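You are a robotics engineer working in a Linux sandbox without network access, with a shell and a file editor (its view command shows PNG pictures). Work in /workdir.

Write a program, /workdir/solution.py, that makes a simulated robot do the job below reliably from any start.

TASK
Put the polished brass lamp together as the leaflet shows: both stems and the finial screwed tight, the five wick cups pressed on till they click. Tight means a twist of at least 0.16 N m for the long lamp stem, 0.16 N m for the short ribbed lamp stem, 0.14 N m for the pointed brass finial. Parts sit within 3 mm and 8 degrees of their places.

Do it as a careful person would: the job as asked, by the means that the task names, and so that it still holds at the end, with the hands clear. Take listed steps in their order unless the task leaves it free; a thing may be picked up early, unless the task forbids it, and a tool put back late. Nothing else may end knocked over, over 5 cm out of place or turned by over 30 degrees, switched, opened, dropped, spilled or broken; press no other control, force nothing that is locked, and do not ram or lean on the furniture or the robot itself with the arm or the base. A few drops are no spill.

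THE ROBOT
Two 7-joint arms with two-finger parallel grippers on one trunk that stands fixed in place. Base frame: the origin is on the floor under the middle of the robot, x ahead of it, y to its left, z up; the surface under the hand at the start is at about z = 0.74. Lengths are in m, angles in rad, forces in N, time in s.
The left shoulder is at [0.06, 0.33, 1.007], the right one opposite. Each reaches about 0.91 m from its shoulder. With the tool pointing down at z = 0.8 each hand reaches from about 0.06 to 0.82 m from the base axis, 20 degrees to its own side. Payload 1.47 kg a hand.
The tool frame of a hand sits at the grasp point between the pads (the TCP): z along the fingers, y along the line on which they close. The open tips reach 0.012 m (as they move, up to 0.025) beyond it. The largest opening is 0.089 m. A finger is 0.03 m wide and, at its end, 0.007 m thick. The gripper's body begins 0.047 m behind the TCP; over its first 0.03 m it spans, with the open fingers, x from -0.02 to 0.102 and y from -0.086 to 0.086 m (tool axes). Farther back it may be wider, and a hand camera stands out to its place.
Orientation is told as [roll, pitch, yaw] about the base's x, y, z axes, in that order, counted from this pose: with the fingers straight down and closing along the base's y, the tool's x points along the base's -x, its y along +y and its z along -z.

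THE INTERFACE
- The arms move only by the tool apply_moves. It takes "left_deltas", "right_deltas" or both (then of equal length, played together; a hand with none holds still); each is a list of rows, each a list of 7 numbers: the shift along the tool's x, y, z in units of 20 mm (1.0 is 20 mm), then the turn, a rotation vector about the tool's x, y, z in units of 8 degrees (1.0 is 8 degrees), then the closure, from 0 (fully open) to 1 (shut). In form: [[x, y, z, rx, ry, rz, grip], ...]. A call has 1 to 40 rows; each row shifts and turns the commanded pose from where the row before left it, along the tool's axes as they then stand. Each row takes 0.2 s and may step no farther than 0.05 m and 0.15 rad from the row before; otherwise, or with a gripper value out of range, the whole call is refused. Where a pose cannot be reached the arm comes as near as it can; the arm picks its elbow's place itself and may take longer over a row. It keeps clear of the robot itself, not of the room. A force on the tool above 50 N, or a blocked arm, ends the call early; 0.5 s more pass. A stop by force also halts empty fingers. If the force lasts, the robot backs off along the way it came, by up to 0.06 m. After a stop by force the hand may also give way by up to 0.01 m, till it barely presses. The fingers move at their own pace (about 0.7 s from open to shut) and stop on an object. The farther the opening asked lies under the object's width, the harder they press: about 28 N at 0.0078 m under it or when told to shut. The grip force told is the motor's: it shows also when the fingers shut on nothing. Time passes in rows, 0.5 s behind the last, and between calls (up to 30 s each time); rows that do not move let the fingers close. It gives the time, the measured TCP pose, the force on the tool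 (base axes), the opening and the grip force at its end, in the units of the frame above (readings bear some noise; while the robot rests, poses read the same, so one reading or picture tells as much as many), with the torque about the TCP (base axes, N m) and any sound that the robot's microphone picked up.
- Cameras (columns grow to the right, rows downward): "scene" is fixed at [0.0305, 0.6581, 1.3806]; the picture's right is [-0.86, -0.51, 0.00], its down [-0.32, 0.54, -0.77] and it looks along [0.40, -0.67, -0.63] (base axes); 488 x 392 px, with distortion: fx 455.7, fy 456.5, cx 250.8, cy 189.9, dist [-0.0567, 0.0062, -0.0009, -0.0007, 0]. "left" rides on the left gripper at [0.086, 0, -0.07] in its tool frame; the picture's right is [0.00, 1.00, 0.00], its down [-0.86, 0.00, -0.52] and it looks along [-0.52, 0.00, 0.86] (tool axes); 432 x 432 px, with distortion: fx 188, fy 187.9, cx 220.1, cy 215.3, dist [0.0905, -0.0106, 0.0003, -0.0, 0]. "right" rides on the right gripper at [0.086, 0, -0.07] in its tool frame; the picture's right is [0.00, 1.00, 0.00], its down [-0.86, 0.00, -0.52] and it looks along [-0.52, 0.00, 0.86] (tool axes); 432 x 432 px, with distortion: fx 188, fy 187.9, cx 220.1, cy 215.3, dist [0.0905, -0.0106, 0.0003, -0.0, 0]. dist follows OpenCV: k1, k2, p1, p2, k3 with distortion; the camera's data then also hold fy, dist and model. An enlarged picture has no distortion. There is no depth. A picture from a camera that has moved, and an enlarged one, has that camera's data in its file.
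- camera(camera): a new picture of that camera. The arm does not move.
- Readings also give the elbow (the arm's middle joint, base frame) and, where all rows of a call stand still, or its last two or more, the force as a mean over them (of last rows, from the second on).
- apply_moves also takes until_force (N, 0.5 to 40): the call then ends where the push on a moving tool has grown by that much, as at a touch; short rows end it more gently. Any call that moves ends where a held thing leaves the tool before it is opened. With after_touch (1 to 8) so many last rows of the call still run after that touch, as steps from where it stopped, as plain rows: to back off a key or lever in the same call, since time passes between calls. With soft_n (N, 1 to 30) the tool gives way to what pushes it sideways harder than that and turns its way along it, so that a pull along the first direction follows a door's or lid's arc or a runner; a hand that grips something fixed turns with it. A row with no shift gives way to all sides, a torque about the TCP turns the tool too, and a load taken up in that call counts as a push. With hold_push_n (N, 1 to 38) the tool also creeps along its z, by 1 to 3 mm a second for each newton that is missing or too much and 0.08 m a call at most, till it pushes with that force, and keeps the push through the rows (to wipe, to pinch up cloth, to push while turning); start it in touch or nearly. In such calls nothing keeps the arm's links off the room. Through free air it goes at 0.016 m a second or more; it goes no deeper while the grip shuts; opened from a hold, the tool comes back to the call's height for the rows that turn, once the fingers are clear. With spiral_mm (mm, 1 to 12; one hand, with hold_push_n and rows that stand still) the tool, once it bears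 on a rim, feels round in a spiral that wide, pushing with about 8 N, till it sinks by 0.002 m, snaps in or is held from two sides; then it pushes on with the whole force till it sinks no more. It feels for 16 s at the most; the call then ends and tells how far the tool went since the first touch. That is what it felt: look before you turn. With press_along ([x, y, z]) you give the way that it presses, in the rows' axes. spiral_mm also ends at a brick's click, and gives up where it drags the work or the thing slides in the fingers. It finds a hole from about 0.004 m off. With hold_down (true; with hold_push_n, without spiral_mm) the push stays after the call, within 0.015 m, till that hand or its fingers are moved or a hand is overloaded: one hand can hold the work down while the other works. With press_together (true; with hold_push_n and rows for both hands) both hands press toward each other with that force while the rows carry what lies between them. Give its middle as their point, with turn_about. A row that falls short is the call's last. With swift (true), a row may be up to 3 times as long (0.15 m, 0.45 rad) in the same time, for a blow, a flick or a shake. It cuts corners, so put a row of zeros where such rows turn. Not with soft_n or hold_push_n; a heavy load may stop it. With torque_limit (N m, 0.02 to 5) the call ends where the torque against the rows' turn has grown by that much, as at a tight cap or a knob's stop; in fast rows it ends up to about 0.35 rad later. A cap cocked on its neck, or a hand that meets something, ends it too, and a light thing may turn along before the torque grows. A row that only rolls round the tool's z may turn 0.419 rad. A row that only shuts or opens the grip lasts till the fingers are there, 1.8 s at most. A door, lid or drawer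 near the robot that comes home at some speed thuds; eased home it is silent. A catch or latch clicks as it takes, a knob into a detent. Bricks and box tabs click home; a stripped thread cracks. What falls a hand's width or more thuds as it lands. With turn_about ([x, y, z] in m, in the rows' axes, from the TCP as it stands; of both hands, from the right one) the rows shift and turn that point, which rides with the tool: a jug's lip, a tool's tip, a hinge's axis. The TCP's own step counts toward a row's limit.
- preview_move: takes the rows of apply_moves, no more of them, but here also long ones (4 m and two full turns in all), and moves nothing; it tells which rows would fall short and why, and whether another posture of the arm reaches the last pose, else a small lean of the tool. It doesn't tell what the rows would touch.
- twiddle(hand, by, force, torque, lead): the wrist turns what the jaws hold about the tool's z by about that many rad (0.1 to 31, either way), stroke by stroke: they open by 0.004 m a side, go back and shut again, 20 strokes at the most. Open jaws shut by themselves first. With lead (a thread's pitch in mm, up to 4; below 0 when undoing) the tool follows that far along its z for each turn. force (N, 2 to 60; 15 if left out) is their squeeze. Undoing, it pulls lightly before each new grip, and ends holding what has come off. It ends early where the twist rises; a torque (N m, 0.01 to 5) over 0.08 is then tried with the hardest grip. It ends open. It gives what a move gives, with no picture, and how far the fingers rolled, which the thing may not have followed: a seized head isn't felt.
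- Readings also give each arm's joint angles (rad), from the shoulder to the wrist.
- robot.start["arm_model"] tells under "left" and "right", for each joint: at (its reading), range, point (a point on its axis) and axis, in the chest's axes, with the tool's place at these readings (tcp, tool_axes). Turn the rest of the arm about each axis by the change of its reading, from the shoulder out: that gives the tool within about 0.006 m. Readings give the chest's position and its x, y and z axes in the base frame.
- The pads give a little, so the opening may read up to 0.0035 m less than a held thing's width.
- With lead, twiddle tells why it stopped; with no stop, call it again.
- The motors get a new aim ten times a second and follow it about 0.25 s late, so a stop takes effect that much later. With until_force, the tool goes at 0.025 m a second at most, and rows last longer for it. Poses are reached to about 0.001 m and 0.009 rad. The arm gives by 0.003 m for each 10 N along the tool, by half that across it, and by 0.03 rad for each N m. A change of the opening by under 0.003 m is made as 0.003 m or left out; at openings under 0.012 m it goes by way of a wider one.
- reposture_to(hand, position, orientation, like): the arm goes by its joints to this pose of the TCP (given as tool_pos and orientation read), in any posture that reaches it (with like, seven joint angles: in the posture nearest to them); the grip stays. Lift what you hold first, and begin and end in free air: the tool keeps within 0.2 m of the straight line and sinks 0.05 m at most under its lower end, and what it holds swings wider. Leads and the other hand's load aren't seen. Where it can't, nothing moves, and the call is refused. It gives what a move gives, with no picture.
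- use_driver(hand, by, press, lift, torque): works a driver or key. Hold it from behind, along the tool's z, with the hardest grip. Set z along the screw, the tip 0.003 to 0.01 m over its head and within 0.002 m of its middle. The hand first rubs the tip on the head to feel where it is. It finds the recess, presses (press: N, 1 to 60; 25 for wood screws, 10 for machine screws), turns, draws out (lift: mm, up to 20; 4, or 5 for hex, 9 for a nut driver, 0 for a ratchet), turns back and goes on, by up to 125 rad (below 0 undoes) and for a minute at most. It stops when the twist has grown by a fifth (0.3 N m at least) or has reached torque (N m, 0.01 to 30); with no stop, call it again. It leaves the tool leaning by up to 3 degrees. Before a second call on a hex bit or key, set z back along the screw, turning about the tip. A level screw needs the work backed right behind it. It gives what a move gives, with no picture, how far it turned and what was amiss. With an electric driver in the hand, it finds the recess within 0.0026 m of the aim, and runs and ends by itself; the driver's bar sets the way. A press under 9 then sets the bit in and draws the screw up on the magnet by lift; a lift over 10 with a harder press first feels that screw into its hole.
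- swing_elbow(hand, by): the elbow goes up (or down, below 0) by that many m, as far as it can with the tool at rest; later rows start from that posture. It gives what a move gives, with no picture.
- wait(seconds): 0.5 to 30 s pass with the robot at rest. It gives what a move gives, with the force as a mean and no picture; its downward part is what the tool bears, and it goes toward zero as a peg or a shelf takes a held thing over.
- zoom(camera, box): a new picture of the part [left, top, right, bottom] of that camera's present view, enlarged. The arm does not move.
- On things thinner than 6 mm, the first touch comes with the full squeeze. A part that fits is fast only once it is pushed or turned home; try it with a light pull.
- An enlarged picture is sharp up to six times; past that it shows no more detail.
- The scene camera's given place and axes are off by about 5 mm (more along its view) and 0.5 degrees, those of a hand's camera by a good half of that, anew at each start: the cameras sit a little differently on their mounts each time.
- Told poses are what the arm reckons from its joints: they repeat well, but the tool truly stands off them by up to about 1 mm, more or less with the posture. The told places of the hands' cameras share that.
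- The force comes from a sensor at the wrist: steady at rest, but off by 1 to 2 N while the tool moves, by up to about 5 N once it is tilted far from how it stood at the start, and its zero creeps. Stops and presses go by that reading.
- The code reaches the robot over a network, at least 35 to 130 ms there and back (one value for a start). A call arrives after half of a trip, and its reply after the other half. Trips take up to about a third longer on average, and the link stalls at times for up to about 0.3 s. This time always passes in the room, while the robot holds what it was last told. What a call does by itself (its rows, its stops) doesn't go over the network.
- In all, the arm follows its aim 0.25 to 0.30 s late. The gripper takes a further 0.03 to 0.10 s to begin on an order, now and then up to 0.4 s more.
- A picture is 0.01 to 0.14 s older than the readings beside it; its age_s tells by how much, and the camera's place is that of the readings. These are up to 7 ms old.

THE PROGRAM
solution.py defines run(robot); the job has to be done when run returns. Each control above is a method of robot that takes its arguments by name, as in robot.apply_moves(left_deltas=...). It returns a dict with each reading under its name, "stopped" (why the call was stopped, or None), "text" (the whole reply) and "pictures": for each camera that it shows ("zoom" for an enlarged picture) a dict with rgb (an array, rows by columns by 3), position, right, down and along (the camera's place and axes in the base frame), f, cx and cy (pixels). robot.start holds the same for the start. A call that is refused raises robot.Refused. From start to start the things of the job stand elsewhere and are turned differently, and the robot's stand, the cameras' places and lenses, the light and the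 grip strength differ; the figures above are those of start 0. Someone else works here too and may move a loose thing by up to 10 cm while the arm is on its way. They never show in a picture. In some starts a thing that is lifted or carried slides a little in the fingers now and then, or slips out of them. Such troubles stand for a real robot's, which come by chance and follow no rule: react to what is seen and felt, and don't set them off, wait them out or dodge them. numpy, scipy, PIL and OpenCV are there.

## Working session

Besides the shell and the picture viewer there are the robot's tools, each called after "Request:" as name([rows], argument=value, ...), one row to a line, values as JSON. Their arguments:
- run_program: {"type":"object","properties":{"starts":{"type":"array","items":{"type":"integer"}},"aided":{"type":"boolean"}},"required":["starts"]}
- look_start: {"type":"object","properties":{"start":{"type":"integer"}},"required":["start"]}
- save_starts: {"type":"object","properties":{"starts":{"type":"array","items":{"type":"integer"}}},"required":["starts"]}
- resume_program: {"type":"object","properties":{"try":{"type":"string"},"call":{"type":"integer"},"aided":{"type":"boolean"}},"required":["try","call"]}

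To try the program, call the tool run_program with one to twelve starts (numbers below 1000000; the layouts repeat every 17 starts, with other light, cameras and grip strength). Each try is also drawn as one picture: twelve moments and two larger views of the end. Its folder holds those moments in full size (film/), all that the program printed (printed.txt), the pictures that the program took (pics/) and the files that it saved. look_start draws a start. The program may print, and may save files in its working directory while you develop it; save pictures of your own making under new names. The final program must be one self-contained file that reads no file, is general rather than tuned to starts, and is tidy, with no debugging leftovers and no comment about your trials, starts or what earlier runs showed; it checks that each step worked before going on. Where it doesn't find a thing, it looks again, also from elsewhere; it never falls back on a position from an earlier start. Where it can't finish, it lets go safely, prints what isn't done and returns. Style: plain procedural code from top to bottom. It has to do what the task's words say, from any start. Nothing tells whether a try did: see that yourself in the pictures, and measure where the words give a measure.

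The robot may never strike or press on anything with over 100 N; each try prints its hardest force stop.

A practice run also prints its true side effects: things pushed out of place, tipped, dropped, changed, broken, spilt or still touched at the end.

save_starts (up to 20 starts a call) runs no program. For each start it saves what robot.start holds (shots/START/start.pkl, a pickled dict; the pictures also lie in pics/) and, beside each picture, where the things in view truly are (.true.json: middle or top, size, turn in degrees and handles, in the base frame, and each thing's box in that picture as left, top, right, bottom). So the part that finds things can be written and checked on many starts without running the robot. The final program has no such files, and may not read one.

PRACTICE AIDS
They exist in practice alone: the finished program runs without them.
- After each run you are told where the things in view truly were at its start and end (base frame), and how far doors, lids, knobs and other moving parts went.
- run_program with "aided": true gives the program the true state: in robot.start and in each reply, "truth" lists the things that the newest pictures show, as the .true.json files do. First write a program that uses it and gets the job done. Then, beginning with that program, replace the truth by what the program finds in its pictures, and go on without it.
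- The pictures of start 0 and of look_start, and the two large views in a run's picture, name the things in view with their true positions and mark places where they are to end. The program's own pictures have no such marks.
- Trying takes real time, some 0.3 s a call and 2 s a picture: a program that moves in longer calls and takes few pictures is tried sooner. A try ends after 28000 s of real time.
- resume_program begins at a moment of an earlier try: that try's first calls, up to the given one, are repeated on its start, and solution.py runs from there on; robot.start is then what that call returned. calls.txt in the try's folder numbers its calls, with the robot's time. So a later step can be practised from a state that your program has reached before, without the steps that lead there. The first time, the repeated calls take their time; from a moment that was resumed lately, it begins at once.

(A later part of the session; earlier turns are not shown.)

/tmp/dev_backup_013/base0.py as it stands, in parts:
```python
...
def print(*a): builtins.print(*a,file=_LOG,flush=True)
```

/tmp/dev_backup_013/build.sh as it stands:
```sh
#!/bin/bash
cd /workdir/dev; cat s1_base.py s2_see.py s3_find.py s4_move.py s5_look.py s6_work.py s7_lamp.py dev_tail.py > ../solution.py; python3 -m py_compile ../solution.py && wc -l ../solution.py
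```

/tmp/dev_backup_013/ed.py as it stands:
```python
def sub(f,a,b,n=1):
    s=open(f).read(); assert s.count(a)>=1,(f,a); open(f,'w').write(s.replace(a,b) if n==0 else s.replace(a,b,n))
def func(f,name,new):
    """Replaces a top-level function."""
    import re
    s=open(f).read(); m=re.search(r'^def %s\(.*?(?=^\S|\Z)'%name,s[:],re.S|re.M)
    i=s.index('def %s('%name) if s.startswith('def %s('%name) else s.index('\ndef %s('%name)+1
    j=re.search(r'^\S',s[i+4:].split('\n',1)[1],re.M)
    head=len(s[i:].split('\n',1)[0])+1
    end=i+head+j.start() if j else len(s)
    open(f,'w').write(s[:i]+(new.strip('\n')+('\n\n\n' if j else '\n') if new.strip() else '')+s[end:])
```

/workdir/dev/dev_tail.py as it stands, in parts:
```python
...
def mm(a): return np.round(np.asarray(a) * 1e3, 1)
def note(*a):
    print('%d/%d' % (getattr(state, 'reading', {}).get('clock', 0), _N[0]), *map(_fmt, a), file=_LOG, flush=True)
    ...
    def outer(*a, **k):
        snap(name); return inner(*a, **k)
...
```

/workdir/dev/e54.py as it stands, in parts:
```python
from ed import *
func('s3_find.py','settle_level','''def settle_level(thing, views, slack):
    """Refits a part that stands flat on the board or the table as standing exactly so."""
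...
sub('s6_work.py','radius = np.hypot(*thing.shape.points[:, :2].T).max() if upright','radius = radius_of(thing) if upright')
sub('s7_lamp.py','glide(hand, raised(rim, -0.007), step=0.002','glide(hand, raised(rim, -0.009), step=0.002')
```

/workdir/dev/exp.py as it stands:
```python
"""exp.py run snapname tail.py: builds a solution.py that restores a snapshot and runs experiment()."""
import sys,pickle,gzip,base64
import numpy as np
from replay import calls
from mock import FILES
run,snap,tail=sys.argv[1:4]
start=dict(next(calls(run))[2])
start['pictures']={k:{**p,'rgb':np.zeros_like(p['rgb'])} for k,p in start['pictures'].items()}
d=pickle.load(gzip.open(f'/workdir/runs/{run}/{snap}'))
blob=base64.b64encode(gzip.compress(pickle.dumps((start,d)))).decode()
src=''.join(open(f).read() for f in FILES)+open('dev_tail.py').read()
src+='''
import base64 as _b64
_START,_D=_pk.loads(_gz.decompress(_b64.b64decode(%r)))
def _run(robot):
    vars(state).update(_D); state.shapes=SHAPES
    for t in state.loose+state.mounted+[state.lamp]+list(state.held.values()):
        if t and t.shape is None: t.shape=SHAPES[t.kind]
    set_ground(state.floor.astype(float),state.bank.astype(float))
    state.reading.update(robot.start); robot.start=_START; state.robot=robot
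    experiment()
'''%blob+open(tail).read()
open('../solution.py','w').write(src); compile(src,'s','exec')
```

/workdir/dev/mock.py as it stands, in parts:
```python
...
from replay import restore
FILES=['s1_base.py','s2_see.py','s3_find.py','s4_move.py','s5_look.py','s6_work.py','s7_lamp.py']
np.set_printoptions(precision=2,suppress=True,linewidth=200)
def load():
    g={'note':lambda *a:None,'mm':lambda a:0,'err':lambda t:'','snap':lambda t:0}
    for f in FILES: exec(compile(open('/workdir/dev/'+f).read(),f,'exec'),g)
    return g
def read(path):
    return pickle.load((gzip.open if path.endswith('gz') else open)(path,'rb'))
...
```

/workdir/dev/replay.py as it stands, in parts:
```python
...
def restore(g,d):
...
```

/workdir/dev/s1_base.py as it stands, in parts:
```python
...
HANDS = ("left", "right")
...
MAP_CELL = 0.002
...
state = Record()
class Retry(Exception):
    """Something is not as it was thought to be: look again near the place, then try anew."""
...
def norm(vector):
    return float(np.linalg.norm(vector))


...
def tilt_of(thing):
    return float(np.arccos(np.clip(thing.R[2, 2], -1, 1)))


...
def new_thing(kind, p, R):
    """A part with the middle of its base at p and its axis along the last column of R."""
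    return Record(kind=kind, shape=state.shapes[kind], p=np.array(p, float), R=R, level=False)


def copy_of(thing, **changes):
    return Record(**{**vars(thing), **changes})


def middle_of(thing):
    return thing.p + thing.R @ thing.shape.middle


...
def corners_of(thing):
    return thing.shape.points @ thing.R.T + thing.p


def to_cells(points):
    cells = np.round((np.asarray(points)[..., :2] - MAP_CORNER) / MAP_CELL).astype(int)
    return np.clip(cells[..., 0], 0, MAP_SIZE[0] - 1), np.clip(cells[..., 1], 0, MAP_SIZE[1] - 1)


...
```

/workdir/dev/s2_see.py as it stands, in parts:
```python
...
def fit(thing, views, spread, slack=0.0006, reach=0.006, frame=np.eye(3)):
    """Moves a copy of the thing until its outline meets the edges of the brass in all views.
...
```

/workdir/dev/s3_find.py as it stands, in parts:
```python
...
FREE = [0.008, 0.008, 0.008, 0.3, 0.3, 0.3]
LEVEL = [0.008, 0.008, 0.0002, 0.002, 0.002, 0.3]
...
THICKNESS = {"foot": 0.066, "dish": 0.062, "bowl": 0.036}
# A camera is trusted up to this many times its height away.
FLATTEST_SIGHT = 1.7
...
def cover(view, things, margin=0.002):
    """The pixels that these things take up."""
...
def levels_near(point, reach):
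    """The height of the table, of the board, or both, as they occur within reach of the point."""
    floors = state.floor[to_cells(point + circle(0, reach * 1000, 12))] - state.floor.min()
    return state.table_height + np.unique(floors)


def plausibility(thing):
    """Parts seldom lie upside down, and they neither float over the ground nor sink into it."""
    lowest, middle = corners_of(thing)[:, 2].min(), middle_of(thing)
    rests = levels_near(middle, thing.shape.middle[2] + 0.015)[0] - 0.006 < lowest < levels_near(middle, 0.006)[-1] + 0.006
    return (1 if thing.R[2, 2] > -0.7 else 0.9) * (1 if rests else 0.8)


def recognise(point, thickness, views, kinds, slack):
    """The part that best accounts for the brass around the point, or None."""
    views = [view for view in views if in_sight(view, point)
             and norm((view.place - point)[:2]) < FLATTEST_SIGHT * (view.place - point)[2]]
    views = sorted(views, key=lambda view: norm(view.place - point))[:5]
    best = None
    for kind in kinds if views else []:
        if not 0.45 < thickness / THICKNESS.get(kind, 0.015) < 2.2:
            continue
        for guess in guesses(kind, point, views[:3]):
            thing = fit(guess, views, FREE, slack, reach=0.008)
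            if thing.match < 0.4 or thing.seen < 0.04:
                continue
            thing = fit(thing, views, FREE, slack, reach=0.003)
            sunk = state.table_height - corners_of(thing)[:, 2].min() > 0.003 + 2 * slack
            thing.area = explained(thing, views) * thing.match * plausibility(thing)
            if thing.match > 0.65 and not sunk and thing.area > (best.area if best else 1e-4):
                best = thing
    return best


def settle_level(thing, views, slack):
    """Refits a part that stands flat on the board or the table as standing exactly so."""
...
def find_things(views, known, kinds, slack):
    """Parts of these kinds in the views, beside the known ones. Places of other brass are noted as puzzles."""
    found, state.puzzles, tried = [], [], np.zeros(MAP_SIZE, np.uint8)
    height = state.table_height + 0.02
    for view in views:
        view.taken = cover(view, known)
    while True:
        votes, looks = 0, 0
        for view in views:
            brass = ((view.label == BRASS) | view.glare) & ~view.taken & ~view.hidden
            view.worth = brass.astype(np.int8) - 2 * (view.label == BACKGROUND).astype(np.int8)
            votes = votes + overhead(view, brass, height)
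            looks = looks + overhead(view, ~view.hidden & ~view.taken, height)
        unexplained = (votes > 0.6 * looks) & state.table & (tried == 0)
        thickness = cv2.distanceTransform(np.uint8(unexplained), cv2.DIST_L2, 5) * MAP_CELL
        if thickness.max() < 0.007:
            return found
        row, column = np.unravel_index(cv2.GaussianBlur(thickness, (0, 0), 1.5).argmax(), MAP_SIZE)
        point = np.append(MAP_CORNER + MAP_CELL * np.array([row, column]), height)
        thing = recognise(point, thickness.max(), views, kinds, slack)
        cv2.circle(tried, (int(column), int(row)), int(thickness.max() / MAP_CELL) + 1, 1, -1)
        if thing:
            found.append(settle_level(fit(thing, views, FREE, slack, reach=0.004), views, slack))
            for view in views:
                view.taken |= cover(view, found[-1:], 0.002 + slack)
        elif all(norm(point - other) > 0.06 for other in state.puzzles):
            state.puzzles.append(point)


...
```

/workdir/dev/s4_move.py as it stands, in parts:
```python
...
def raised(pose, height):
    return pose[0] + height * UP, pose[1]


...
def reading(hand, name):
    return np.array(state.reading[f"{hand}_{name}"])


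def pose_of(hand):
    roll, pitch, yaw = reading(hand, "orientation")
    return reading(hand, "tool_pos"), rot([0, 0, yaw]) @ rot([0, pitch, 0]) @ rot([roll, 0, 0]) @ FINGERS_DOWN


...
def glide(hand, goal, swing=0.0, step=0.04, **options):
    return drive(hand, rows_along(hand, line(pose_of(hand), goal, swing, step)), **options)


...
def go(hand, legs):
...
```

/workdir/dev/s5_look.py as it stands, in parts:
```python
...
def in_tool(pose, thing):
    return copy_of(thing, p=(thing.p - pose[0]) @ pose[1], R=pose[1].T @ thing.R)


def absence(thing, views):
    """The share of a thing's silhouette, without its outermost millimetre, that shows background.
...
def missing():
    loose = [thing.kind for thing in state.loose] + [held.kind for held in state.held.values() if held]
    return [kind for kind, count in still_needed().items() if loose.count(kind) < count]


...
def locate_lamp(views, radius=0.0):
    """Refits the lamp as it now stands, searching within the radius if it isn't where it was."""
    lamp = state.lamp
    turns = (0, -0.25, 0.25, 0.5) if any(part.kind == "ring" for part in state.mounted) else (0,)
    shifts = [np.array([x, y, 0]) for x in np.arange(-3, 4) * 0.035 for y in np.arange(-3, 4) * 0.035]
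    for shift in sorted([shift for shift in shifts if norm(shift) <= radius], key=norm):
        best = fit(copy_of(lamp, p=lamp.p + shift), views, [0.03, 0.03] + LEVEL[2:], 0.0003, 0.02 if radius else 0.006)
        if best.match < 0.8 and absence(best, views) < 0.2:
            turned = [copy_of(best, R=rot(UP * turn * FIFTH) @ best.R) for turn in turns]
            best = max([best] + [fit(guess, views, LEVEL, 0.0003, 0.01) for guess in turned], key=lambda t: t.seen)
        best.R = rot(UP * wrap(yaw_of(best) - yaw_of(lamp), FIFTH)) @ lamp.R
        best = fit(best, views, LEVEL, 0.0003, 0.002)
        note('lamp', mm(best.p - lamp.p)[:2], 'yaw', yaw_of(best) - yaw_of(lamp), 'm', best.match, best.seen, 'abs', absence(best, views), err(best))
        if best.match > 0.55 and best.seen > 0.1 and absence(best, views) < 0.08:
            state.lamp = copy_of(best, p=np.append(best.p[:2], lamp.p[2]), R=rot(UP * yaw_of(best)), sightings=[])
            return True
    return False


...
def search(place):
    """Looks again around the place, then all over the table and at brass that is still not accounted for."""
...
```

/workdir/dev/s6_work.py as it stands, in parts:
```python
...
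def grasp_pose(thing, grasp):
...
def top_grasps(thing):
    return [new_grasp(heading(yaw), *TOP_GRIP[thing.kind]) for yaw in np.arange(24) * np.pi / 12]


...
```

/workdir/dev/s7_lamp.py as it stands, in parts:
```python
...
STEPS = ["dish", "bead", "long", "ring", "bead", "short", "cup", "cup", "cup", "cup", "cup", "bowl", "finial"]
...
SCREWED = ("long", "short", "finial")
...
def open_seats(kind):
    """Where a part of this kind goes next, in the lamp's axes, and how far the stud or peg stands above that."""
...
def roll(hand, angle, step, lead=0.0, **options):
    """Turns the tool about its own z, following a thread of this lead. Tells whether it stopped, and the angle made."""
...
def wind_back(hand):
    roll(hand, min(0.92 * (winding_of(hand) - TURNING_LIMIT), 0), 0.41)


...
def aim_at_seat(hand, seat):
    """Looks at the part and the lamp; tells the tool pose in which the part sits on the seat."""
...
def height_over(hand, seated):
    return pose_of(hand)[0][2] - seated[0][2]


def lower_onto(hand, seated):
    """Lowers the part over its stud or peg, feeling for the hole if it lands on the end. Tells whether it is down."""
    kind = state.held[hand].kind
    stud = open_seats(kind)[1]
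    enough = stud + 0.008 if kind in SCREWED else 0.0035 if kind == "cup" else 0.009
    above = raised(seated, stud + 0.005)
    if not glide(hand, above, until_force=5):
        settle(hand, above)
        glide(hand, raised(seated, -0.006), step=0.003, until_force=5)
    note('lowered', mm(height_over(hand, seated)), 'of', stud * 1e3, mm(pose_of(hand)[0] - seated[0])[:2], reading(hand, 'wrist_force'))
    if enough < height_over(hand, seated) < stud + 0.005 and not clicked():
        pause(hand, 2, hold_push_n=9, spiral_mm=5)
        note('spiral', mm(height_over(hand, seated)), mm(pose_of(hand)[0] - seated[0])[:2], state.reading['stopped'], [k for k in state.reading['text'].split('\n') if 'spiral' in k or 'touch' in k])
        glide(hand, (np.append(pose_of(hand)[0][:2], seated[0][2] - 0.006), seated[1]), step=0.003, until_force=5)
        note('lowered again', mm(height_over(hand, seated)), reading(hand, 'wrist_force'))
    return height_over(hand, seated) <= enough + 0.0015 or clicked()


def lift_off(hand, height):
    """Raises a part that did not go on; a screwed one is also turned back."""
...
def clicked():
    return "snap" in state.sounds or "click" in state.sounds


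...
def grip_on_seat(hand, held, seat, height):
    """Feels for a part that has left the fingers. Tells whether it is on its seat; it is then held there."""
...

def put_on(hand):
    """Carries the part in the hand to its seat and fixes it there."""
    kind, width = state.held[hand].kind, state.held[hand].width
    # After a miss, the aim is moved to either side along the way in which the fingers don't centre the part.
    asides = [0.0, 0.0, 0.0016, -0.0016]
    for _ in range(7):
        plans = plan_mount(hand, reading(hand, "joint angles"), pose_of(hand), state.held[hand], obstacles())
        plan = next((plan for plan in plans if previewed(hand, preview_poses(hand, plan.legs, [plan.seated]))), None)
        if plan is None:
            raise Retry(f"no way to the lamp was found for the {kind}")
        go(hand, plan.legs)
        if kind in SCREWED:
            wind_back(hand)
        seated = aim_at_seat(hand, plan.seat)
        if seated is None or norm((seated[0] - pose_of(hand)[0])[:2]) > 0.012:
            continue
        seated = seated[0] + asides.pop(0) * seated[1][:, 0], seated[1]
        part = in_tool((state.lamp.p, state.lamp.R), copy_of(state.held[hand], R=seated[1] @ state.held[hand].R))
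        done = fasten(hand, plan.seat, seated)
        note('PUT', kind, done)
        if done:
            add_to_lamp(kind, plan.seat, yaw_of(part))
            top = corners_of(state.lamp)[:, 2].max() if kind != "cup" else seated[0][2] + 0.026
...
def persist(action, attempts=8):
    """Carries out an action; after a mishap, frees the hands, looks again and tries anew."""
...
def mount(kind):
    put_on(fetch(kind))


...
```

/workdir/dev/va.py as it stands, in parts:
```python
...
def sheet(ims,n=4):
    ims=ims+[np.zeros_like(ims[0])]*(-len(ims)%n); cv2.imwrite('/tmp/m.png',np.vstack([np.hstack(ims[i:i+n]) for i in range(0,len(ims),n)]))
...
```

View /tmp/m.png

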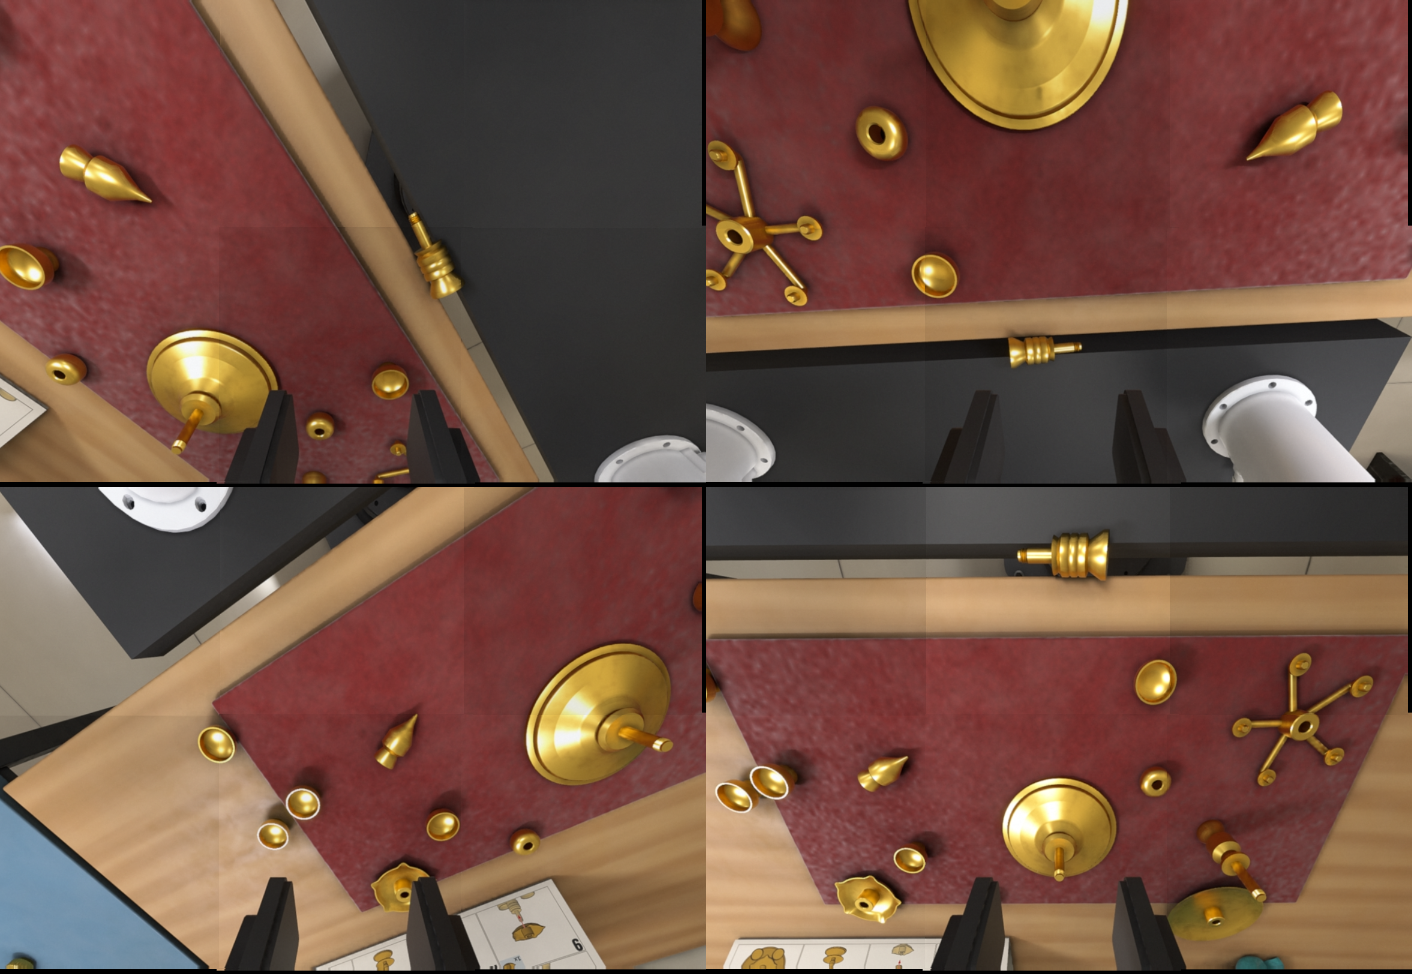

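```bash
cd /workdir/dev; cat > c19.py <<'E'
from va import *
g=load(); restore(g,read('/workdir/runs/019_start115/snap_0273_search.gz')); st=g['state']
views=pickle.load(open('/tmp/v115.pkl','rb'))
def ray(v,px): d=np.linalg.solve(v.matrix,[*px,1]); return v.place,d/np.linalg.norm(d)
def tri(rs):
    A=sum(np.eye(3)-np.outer(d,d) for p,d in rs); b=sum((np.eye(3)-np.outer(d,d))@p for p,d in rs); x=np.linalg.solve(A,b)
    return x*1e3,[np.linalg.norm(np.cross(x-p,d))*1e3 for p,d in rs]
print(tri([ray(views[1],np.array([1408-706,337])/0.6),ray(views[2],np.array([133,657-487])/0.6)]))
for v,px in ((views[3],(1200-706,547-487)),(views[1],(900-706,364)),(views[3],(1200-706,575-487))):
    p,d=ray(v,np.array(px)/0.6)
    print([np.round((p+d*(z-p[2])/d[2])[0]*1e3,1) for z in (0.73,0.74,0.75,0.76)])
im=[np.uint8(255*(v.rgb[...,::-1]/255.)**0.5) for v in views]
sheet([np.ascontiguousarray(im[3][0:300,380:880]),np.ascontiguousarray(im[1][450:750,330:830])],2)
E
python3 c19.py
```

```text
(array([ 161.81, -459.83,  742.34]), [np.float64(0.0028534617179643306), np.float64(0.0028534617179595515)])
[np.float64(163.3), np.float64(165.0), np.float64(166.7), np.float64(168.4)]
[np.float64(152.3), np.float64(158.5), np.float64(164.6), np.float64(170.7)]
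[np.float64(182.3), np.float64(183.4), np.float64(184.6), np.float64(185.8)]
```

View /tmp/m.png

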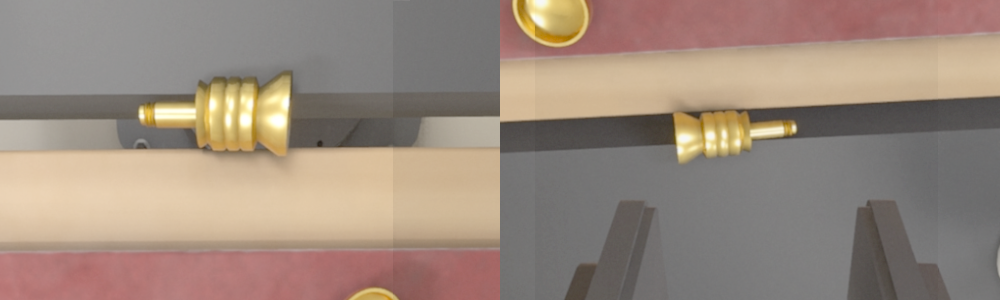

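```bash
cd /workdir/dev; mkdir -p bak19; cp s*.py bak19/; cat > e1.py <<'E'
from ed import *
# near edge
sub('s3_find.py','''# A camera is trusted''','''# A part that rolls off the near edge of the table is caught by the robot's base and sinks into the gap between them.
GAP_WIDTH, GAP_DEPTH = 0.03, 0.012
# A camera is trusted''')
func('s3_find.py','plausibility','''def sinkage(thing):
    """How far a part reaches below the lowest ground that may bear it."""
    middle = middle_of(thing)
    ground = levels_near(middle, thing.shape.middle[2] + 0.015)[0]
    return ground - GAP_DEPTH * (not state.table[to_cells(middle - [0.005, 0, 0])]) - corners_of(thing)[:, 2].min()


def plausibility(thing):
    """Parts seldom lie upside down, and they neither float over the ground nor sink into it."""
    rests = sinkage(thing) < 0.006 and corners_of(thing)[:, 2].min() < levels_near(middle_of(thing), 0.006)[-1] + 0.006
    return (1 if thing.R[2, 2] > -0.7 else 0.9) * (1 if rests else 0.8)
''')
sub('s3_find.py','''            sunk = state.table_height - corners_of(thing)[:, 2].min() > 0.003 + 2 * slack
''','''            sunk = min(sinkage(thing), state.table_height - corners_of(thing)[:, 2].min()) > 0.003 + 2 * slack
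''')
sub('s3_find.py','''    height = state.table_height + 0.02
    for view in views:
        view.taken''','''    height = state.table_height + 0.02
    region = state.table | np.roll(state.table, -int(GAP_WIDTH / MAP_CELL), axis=0)
    for view in views:
        view.taken''')
sub('s3_find.py','& state.table & (tried == 0)','& region & (tried == 0)')
sub('s3_find.py','''        if thing:
            found.append(settle_level(fit(thing, views, FREE, slack, reach=0.004), views, slack))
            for view in views:
                view.taken |= cover(view, found[-1:], 0.002 + slack)
''','''        thing = thing and settle_level(fit(thing, views, FREE, slack, reach=0.004), views, slack)
        if thing and thing.match > 0.5:
            found.append(thing)
            for view in views:
                view.taken |= cover(view, [thing], 0.002 + slack)
''')
# lamp yaw
sub('s5_look.py','''    turns = (0, -0.25, 0.25, 0.5) if any(part.kind == "ring" for part in state.mounted) else (0,)
''','''    turns = (0, -0.25, 0.25, 0.5) if radius and any(part.kind == "ring" for part in state.mounted) else (0,)
''')
sub('s5_look.py','''            best = max([best] + [fit(guess, views, LEVEL, 0.0003, 0.01) for guess in turned], key=lambda t: t.seen)
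''','''            best = max([best] + [fit(guess, views, LEVEL, 0.0003, 0.01) for guess in turned],
                       key=lambda thing: thing.seen * np.exp(-10 * absence(thing, views)))
''')
# touch-down
sub('s7_lamp.py','''        glide(hand, raised(seated, -0.006), step=0.003, until_force=5)
    note('lowered', ''','''        if not glide(hand, raised(seated, -0.007), step=0.003, until_force=5):
            note('NO TOUCH', mm(height_over(hand, seated)))
            return False
    note('lowered', ''')
sub('s7_lamp.py','''        glide(hand, (np.append(pose_of(hand)[0][:2], seated[0][2] - 0.006), seated[1]), step=0.003, until_force=5)
        note('lowered again', mm(height_over(hand, seated)), reading(hand, 'wrist_force'))
    return height_over(hand, seated) <= enough + 0.0015 or clicked()
''','''        glide(hand, (np.append(pose_of(hand)[0][:2], seated[0][2] - 0.007), seated[1]), step=0.003, until_force=5)
        note('lowered again', mm(height_over(hand, seated)), reading(hand, 'wrist_force'))
    return -0.005 < height_over(hand, seated) <= enough + 0.0015 or clicked()
''')
E
python3 e1.py; grep -h -B4 -A6 "lowered again -4.6\|lowered again -3.1\|lowered again -2.9" ../runs/01[4-9]_start*/dev.txt | cut -c1-170
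```

```text
391/336 load [-2.2 -0.4 2.5] ax [-0.02 -0] m 1 0.033 abs 0 ERR[-2.4 0.3 -2.4] t1/0 was ERR[-0 -0.1 0.1] t0/0
391/337 lamp [-0.9 1.1] yaw 0.009 m 0.95 0.17 abs 0 ERR[0.3 1.5 -0.2] t0/0
396/340 lowered 18.3 of 28 [0.1 -0.8] [-0.2 -0.7 -0.8]
415/341 spiral -4.6 [-2.5 -6.8] None (the left tool went since the first touch: [-0.003, -0.0062, -0.0038])
416/342 lowered again -4.6 [0.1 0 0.7]
416/342 PUT bead True
419/345 PICK left long [0.312 0.14 0.812] t 0
424/351 close [1.6 5 0] ax 0.001 m 0.874 0.124 abs 0.023 ERR[-0.6 0.1 -0.6] t0/0
431/355 gripped 27.5  [0.2 0.1 -0.1] [0.1 -0.3 0.2]
431/356 absence 0.019 ERR[-0.6 -0.1 -0.6] t0/0
440/364 load [0.1 0.2 1.8] ax [-0 -0.002] m 0.906 0.044 abs 0 ERR[-0.2 0.3 -2.7] t0/0 was ERR[-0.3 0.2 -0.9] t0/0
--
405/368 load [-2 -0.3 1.5] ax [-0.028 0.001] m 0.905 0.028 abs 0 ERR[-2.1 0 -2.4] t2/0 was ERR[0.2 -0.3 -1] t0/0
405/369 lamp [-0.6 0.8] yaw -0.028 m 1 0.186 abs 0 ERR[-0.6 1.4 -0.3] t0/0
412/374 lowered 18.6 of 28 [0.6 -0.7] [-0.8 -0.9 -0.8]
430/375 spiral -3.1 [-4.9 2.7] None (the left tool went since the first touch: [-0.0053, 0.0032, -0.0033])
431/376 lowered again -3.1 [-0.7 -0.8 0.6]
431/376 PUT bead True
434/379 PICK left long [0.48 0.26 0.812] t 0
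439/385 close [-0.9 0.8 0.1] ax 0.001 m 0.831 0.104 abs 0.021 ERR[-0.3 1 -1] t0/0
445/389 gripped 27.5  [-0.2 0.1 -0.1] [0.1 -0.1 0.5]
445/390 absence 0.013 ERR[-0.3 0 -1] t0/1
454/398 load [0.1 0.5 1.1] ax [-0 -0.002] m 0.741 0.03 abs 0.002 ERR[0.8 0.3 -1.8] t0/1 was ERR[0.5 0.1 -0.7] t0/1
--
409/360 load [-2.5 -0.1 2.7] ax [0.053 -0.001] m 0.385 0.008 abs 0 ERR[-1.9 0.5 -3.1] t3/0 was ERR[0.1 0.4 -0.3] t0/0
409/361 lamp [-0.1 -0.2] yaw -0.011 m 0.974 0.282 abs 0 ERR[-0 -1.5 -0.5] t0/0
414/366 lowered 25.8 of 28 [0.1 0.5] [-0.6 0.5 -1.2]
433/367 spiral -2.8 [-1.8 7.1] None (the left tool went since the first touch: [-0.0019, 0.0065, -0.0027])
434/368 lowered again -2.9 [-3.9 -1.1 2.1]
434/368 PUT bead True
439/373 lamp [-2.2 5.7] yaw -0.052 m 0.971 0.25 abs 0.003 ERR[0.8 -0.7 -0.4] t0/0
444/376 PICK left long [0.6 0.187 0.8] t 0
453/382 close [0.3 0.7 0.1] ax 0.003 m 0.98 0.146 abs 0 ERR[-0 -0.9 -0.9] t0/0
463/389 gripped 28.2  [0.6 0.2 -0.4] [0 0.5 0.7]
463/390 absence 0.001 ERR[-0 -0.2 -0.9] t0/1
```

```bash
cd /workdir/dev; cat > e2.py <<'E'
from ed import *
sub('s7_lamp.py','''        if not glide(hand, raised(seated, -0.007), step=0.003, until_force=5):
            note('NO TOUCH', mm(height_over(hand, seated)))
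            return False
''','''        glide(hand, raised(seated, -0.007), step=0.003, until_force=5)
''')
sub('s7_lamp.py','''    return -0.005 < height_over(hand, seated) <= enough + 0.0015 or clicked()
''','''    beside_peg = kind == "cup" and height_over(hand, seated) < -0.005
    return clicked() or (height_over(hand, seated) <= enough + 0.0015 and not beside_peg)
''')
sub('s7_lamp.py','''def put_on(hand):''','''def hover(hand, plan):
    """Carries the part over its seat and aims. One that slips there may drop onto the seat; it is then taken off again."""
    held = state.held[hand]
    try:
        go(hand, plan.legs)
        if held.kind in SCREWED:
            wind_back(hand)
        return aim_at_seat(hand, plan.seat)
    except Retry:
        p = pose_of(hand)[0]
        if state.held[hand] or norm((p - plan.seated[0])[:2]) > 0.02 or not grip_on_seat(hand, held, plan.seat, p[2]):
            raise
        lift_off(hand, p[2])
        return None


def put_on(hand):''')
sub('s7_lamp.py','''        go(hand, plan.legs)
        if kind in SCREWED:
            wind_back(hand)
        seated = aim_at_seat(hand, plan.seat)
        if seated is None''','''        seated = hover(hand, plan)
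        if seated is None''')
E
python3 e2.py; ./build.sh; cat x2.py; cat > x3.py <<'E'
def experiment():
    note('start', state.held, missing())
    search(pose_of('right')[0])
    for _ in range(3):
        if not persist(lay_out): break
    note('done', [(t.kind, middle_of(t), tilt_of(t)) for t in state.loose if t.kind == 'short'])
E
python3 exp.py 019_start115 snap_0273_search.gz x3.py; sed -n 272,276p ../runs/019_start115/calls.txt | cut -c1-200; W=170 ./lg 019_start110 955 975; ls ../runs/019_start110 | grep snap_09
```

```text
2129 ../solution.py
def experiment():
    h = 'right'; state.held[h] = None; state.closure[h] = 1 - 0.0486 / 0.089; state.sounds = ''
    p, R = pose_of(h)
    seat = min(open_seats('cup')[0], key=lambda s: norm((state.lamp.p + state.lamp.R @ s - p)[:2]))
    cup = min([t for t in state.loose if t.kind == 'cup'], key=lambda t: norm(t.p[:2] - [0.456, -0.268]))
    state.loose = [t for t in state.loose if t is not cup]
    grasp = top_grasps(cup)[0]
    held = copy_of(in_tool(grasp_pose(cup, grasp), cup), width=0.0356, grasp=grasp)
    note('regrip', grip_on_seat(h, held, seat, 1.008)); idle = force_on(h)
    note('fast', holds_fast(h, idle))
    lift_off(h, 1.008)
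    real = clicked
    calls = [0]
    def deaf(): return False
    inner = press_on
    def press(hand):
        inner(hand); state.sounds = ''
        raise Retry('test: no click')
    globals()['press_on'] = press
    put_on(h)
    globals()['press_on'] = inner
    look_afresh(np.array([0.264, -0.005, 0.76]), 0.24, 2)
    mount('cup')
272 318.2 s apply_moves
273 319.9 s apply_moves
274 320.0 s preview_move
275 321.6 s apply_moves
276 322.4 s apply_moves
1190/956 close [0.1 -0.3 0] ax 0.001 m 0.857 0.09 abs 0 ERR[-0.6 0.4 -0.3] t0/0
1199/962 gripped 34  [-0.3 -0.2 -0] [0.2 -0.5 -0.2]
1199/963 absence 0 ERR[0.2 0.5 -0.3] t0/0
1210/971 RETRY the cup slipped out of the fingers
snap_0911_mount.gz
snap_0931_search.gz
snap_0950_mount.gz
snap_0971_search.gz
```

Request:
resume_program(try="019_start115", call=273, aided=true)

```text
start 115: the program ran to its end; ended at 515 s after 184 calls; force stops 0; side effects: none; picture: runs/020_start115/film.png
truly, at the start (base frame, m): wide drip dish middle [0.565, 0.126, 0.759], turned -177.0 degrees; brass bead middle [0.364, 0.014, 0.762], turned 46.0 degrees; five-armed lamp ring middle [0.299, 0.143, 0.764], turned 110.0 degrees; brass bead middle [0.533, -0.189, 0.762], turned -41.0 degrees; five-lipped oil bowl middle [0.529, -0.347, 0.763], turned 175.0 degrees; long lamp stem middle [0.333, -0.099, 0.766], turned 2.0 degrees; short ribbed lamp stem middle [0.238, -0.112, 0.766], turned -52.0 degrees; small wick cup middle [0.284, -0.023, 0.765], turned 180.0 degrees; small wick cup middle [0.3, -0.163, 0.765], turned -65.0 degrees; small wick cup middle [0.379, -0.448, 0.753], turned -176.0 degrees; small wick cup middle [0.264, -0.435, 0.753], turned -66.0 degrees; small wick cup middle [0.357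, -0.39, 0.765], turned 178.0 degrees; pointed brass finial middle [0.347, -0.27, 0.766], turned 28.0 degrees; brass lamp foot middle [0.429, -0.09, 0.799], turned 90.0 degrees; red felt board middle [0.389, -0.09, 0.746], turned -90.0 degrees; brass lamp leaflet middle [0.72, -0.378, 0.873], turned -90.0 degrees
truly, at the end (base frame, m): wide drip dish middle [0.565, 0.126, 0.759], turned -177.0 degrees; brass bead middle [0.364, 0.014, 0.762], turned 46.0 degrees; five-armed lamp ring middle [0.299, 0.143, 0.764], turned 110.0 degrees; brass bead middle [0.533, -0.189, 0.762], turned -41.0 degrees; five-lipped oil bowl middle [0.529, -0.347, 0.763], turned 175.0 degrees; long lamp stem middle [0.431, 0.092, 0.813], turned 146.0 degrees; short ribbed lamp stem middle [0.313, -0.482, 0.777], turned 169.0 degrees; small wick cup middle [0.264, -0.003, 0.765], turned -180.0 degrees; small wick cup middle [0.456, -0.268, 0.765], turned -65.0 degrees; small wick cup middle [0.379, -0.448, 0.753], turned -176.0 degrees; small wick cup middle [0.264, -0.435, 0.753], turned -66.0 degrees; small wick cup middle [0.357, -0.39, 0.765], turned 178.0 degrees; pointed brass finial middle [0.36, -0.291, 0.78], turned 132.0 degrees
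```

```bash
cd /workdir/dev; W=200 ./lg 020_start115 0 400 'load|calib'; cat ../runs/020_start115/printed.txt
```

```text
319/0 start {left:None, right:None} (short)
328/19 lamp [-0.2 -0.8] yaw -0.04 m 0.912 0.279 abs 0 ERR[-0.4 -0 -0.4] t0/0
328/19 stock ((short, [0.171 -0.086 0.745], 98, False, 0.825)) missing ()
328/19 PICK right finial [0.347 -0.271 0.765] t 1.57 s 0.971 1 d 0.009 0.006
340/25 close [1.4 -2.8 -0.4] ax 0.034 m 0.758 0.07 abs 0.021 ERR[1.4 -3.3 -1.3] t88/90
349/31 gripped 26.7  [-0.3 0.3 -0.3] [0.1 -0.2 0.2]
349/32 absence 0.129 ERR[1.7 -3.1 -0.3] t88/90
351/35 load [-0.1 0 0] ax [0.002 -0] m 0.464 0.02 abs 0.103 ERR[1.5 -3.3 -0.6] t88/90 was ERR[1.4 -3.3 -0.5] t88/90
351/35 load [-5.5 0 3.8] ax [0.009 0] m 0.4 0.018 abs 0.039 ERR[4.6 -9.1 -1.2] t89/90 was ERR[1.4 -3.3 -0.5] t88/90
351/36 SET DOWN [0.36 -0.292 0.751] (1.96, [-0.001 0.969 0]) 0
362/41 load [-0.3 0 -1.7] ax [-0.001 -0] m 0.5 0.027 abs 0.059 ERR[-0.5 0.6 -2.3] t0/2 was ERR[0.1 -0.8 -3] t0/2
362/41 load [-6.1 0.2 3.2] ax [0.017 0] m 0.75 0.036 abs 0.027 ERR[-0.1 -1 -9.9] t1/2 was ERR[0.1 -0.8 -3] t0/2
366/45 down True [0.3 0.3 -0.4]
377/52 reposture right 0 [-0.586 -0.546 0.017 2.25 0.009 1.44 -0.576]
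377/52 PICK left short [0.171 -0.086 0.745] t 1.71 s 1.71 1 d 0.005 0
389/58 close [0.4 1.2 -0.1] ax 0.039 m 0.903 0.168 abs 0.002 ERR[-0.2 1.1 -0.7] t97/97
398/65 gripped 27.6  [-0.2 -0.2 -2.2] [2.5 0 -0.1]
398/66 absence 0.003 ERR[-0 1.1 -0.7] t97/97
401/69 load [0 0.2 0.5] ax [0.001 0.001] m 0.831 0.074 abs 0 ERR[1.2 1.3 -0.8] t97/97 was ERR[1.4 1.4 -0.5] t98/97
401/69 load [-0 0.4 0.7] ax [0.001 0.001] m 0.836 0.076 abs 0 ERR[1 1.4 -1.1] t97/97 was ERR[1.4 1.4 -0.5] t98/97
401/70 SET DOWN [0.624 -0.052 0.739] (1.57, [0 0.107 -0]) 1.6
410/75 load [0.5 0 -1.7] ax [-0.006 -0] m 0.948 0.082 abs 0 ERR[-0.2 1.7 -0.6] t94/94 was ERR[-0.2 1.9 -0.8] t91/94
410/75 load [1.2 0 -2.3] ax [-0.007 -0.001] m 0.965 0.082 abs 0 ERR[-0.2 1.1 -0.1] t94/94 was ERR[-0.2 1.9 -0.8] t91/94
413/78 down True [-0.2 -0.4 -0.5]
425/86 reposture left 0 [-0.585 -0.545 0.014 2.25 0.012 1.44 -0.574]
437/106 lamp [-0.5 0.5] yaw -0.004 m 0.935 0.474 abs 0 ERR[-1 0.5 -0.3] t0/0
437/106 stock ((short, [0.624 -0.054 0.754], 92, False, 0.932)) missing (cup, finial)
472/155 lamp [0.3 -0.1] yaw -0.005 m 0.93 1.74 abs 0.009 ERR[-0.6 0.4 -0.3] t0/0
472/155 stock ((cup, [0.356 -0.39 0.765], 0, True, 0.919), (finial, [0.359 -0.29 0.779], 0, True, 0.803)) missing ()
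472/155 PICK right short [0.624 -0.054 0.754] t 1.61 s 1.17 1 d 0.01 0.006
485/161 close [0.7 -0.8 0.2] ax 0.019 m 0.991 0.162 abs 0 ERR[0.4 -0.5 -0.1] t93/93
495/168 gripped 27.3  [0.3 0.4 0.4] [1.2 -1 0]
495/169 absence 0.042 ERR[-0.1 -1.5 -0.1] t93/93
498/172 load [0.2 -0 0.5] ax [-0.004 -0] m 0.966 0.042 abs 0.043 ERR[-0.1 -2 0.7] t93/93 was ERR[-0.1 -2 0.9] t93/93
498/172 load [0.6 -0.1 0.4] ax [-0.006 -0.001] m 1 0.042 abs 0.043 ERR[-0 -2.4 0.9] t92/93 was ERR[-0.1 -2 0.9] t93/93
498/173 SET DOWN [0.312 -0.484 0.739] (-1.96, [0.004 1.16 -0]) 0
507/177 load [-0 -0 -1.6] ax [-0.003 -0] m 1 0.044 abs 0 ERR[-1.4 -2.2 2.9] t0/1 was ERR[-0.7 -0.6 2.3] t0/1
507/177 load [-1.6 -0.1 -0.5] ax [0.002 -0] m 1 0.044 abs 0 ERR[-1.1 -1.4 1.1] t0/1 was ERR[-0.7 -0.6 2.3] t0/1
511/181 down True [0.4 0.2 3.2]
514/184 done ((short, [0.313 -0.484 0.776], 0))
514/184 END real 539 s cpu 19 s (234440)
```

```bash
cd /workdir/dev; cat > x4.py <<'E'
def experiment():
    h = max(HANDS, key=lambda h: not state.parked[h]); note('hand', h, state.held, [(t.kind, t.p) for t in state.loose], len(state.mounted))
    p, R = pose_of(h)
    seat = min(open_seats('cup')[0], key=lambda s: norm((state.lamp.p + state.lamp.R @ s - p)[:2]))
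    cup = new_thing('cup', [0.4, 0, 0.75], np.eye(3))
    grasp = top_grasps(cup)[0]
    held = copy_of(in_tool(grasp_pose(cup, grasp), cup), width=0.034, grasp=grasp)
    state.held[h] = held
    real = go
    def slip(hand, legs):
        globals()['go'] = real
        state.held[hand] = None
        raise Retry('slipped', pose_of(hand)[0])
    globals()['go'] = slip
    put_on(h)
    for kind in STEPS[len(state.mounted) - 1:]:
        persist(lambda: mount(kind))
    persist(inspect)
    note('finished')
E
python3 exp.py 019_start110 snap_0971_search.gz x4.py
```

```text
(no output)
```

Request:
resume_program(try="019_start110", call=971, aided=true)

```text
start 110: the program ran to its end; ended at 1885 s after 540 calls; force stops 0; side effects: none; picture: runs/021_start110/film.png
truly, at the start (base frame, m): wide drip dish middle [0.491, 0.278, 0.762], turned 138.0 degrees; brass bead middle [0.543, 0.085, 0.762], turned 8.0 degrees; five-armed lamp ring middle [0.299, 0.243, 0.764], turned 110.0 degrees; brass bead middle [0.404, -0.11, 0.762], turned 90.0 degrees; five-lipped oil bowl middle [0.516, -0.332, 0.759], turned -25.0 degrees; long lamp stem middle [0.319, 0.079, 0.766], turned 43.0 degrees; short ribbed lamp stem middle [0.287, -0.111, 0.766], turned 174.0 degrees; small wick cup middle [0.294, -0.05, 0.765], turned 90.0 degrees; small wick cup middle [0.236, -0.066, 0.765], turned 50.0 degrees; small wick cup middle [0.54, -0.227, 0.765], turned -135.0 degrees; small wick cup middle [0.38, -0.19, 0.765], turned 39.0 degrees; small wick cup middle [0.562, -0.165, 0.755], turned -91.0 degrees; pointed brass finial middle [0.38, -0.354, 0.753], turned -58.0 degrees; brass lamp foot middle [0.429, 0.01, 0.799], turned 90.0 degrees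; red felt board middle [0.389, 0.01, 0.746], turned -90.0 degrees; brass lamp leaflet middle [0.734, -0.263, 0.873], turned -100.0 degrees
truly, at the end (base frame, m): wide drip dish middle [0.429, 0.013, 0.808], turned 128.0 degrees; brass bead middle [0.43, 0.013, 0.942], turned -3.0 degrees; five-armed lamp ring middle [0.425, 0.012, 0.92], turned 93.0 degrees; brass bead middle [0.43, 0.013, 0.828], turned 61.0 degrees; five-lipped oil bowl middle [0.43, 0.013, 1.008], turned -56.0 degrees; long lamp stem middle [0.43, 0.013, 0.899], turned 95.0 degrees; short ribbed lamp stem middle [0.43, 0.013, 0.99], turned -42.0 degrees; small wick cup middle [0.416, -0.042, 0.938], turned -88.0 degrees; small wick cup middle [0.477, -0.018, 0.938], turned 17.0 degrees; small wick cup middle [0.41, 0.065, 0.938], turned -41.0 degrees; small wick cup middle [0.474, 0.048, 0.938], turned 5.0 degrees; small wick cup middle [0.374, 0.01, 0.938], turned 168.0 degrees; pointed brass finial middle [0.43, 0.013, 1.047], turned -124.0 degrees; brass lamp foot middle [0.43, 0.013, 0.799], turned 81.0 degrees; red felt board middle [0.39, 0.01, 0.746], turned -90.0 degrees
Trying again: the cup slipped out of the fingers
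```

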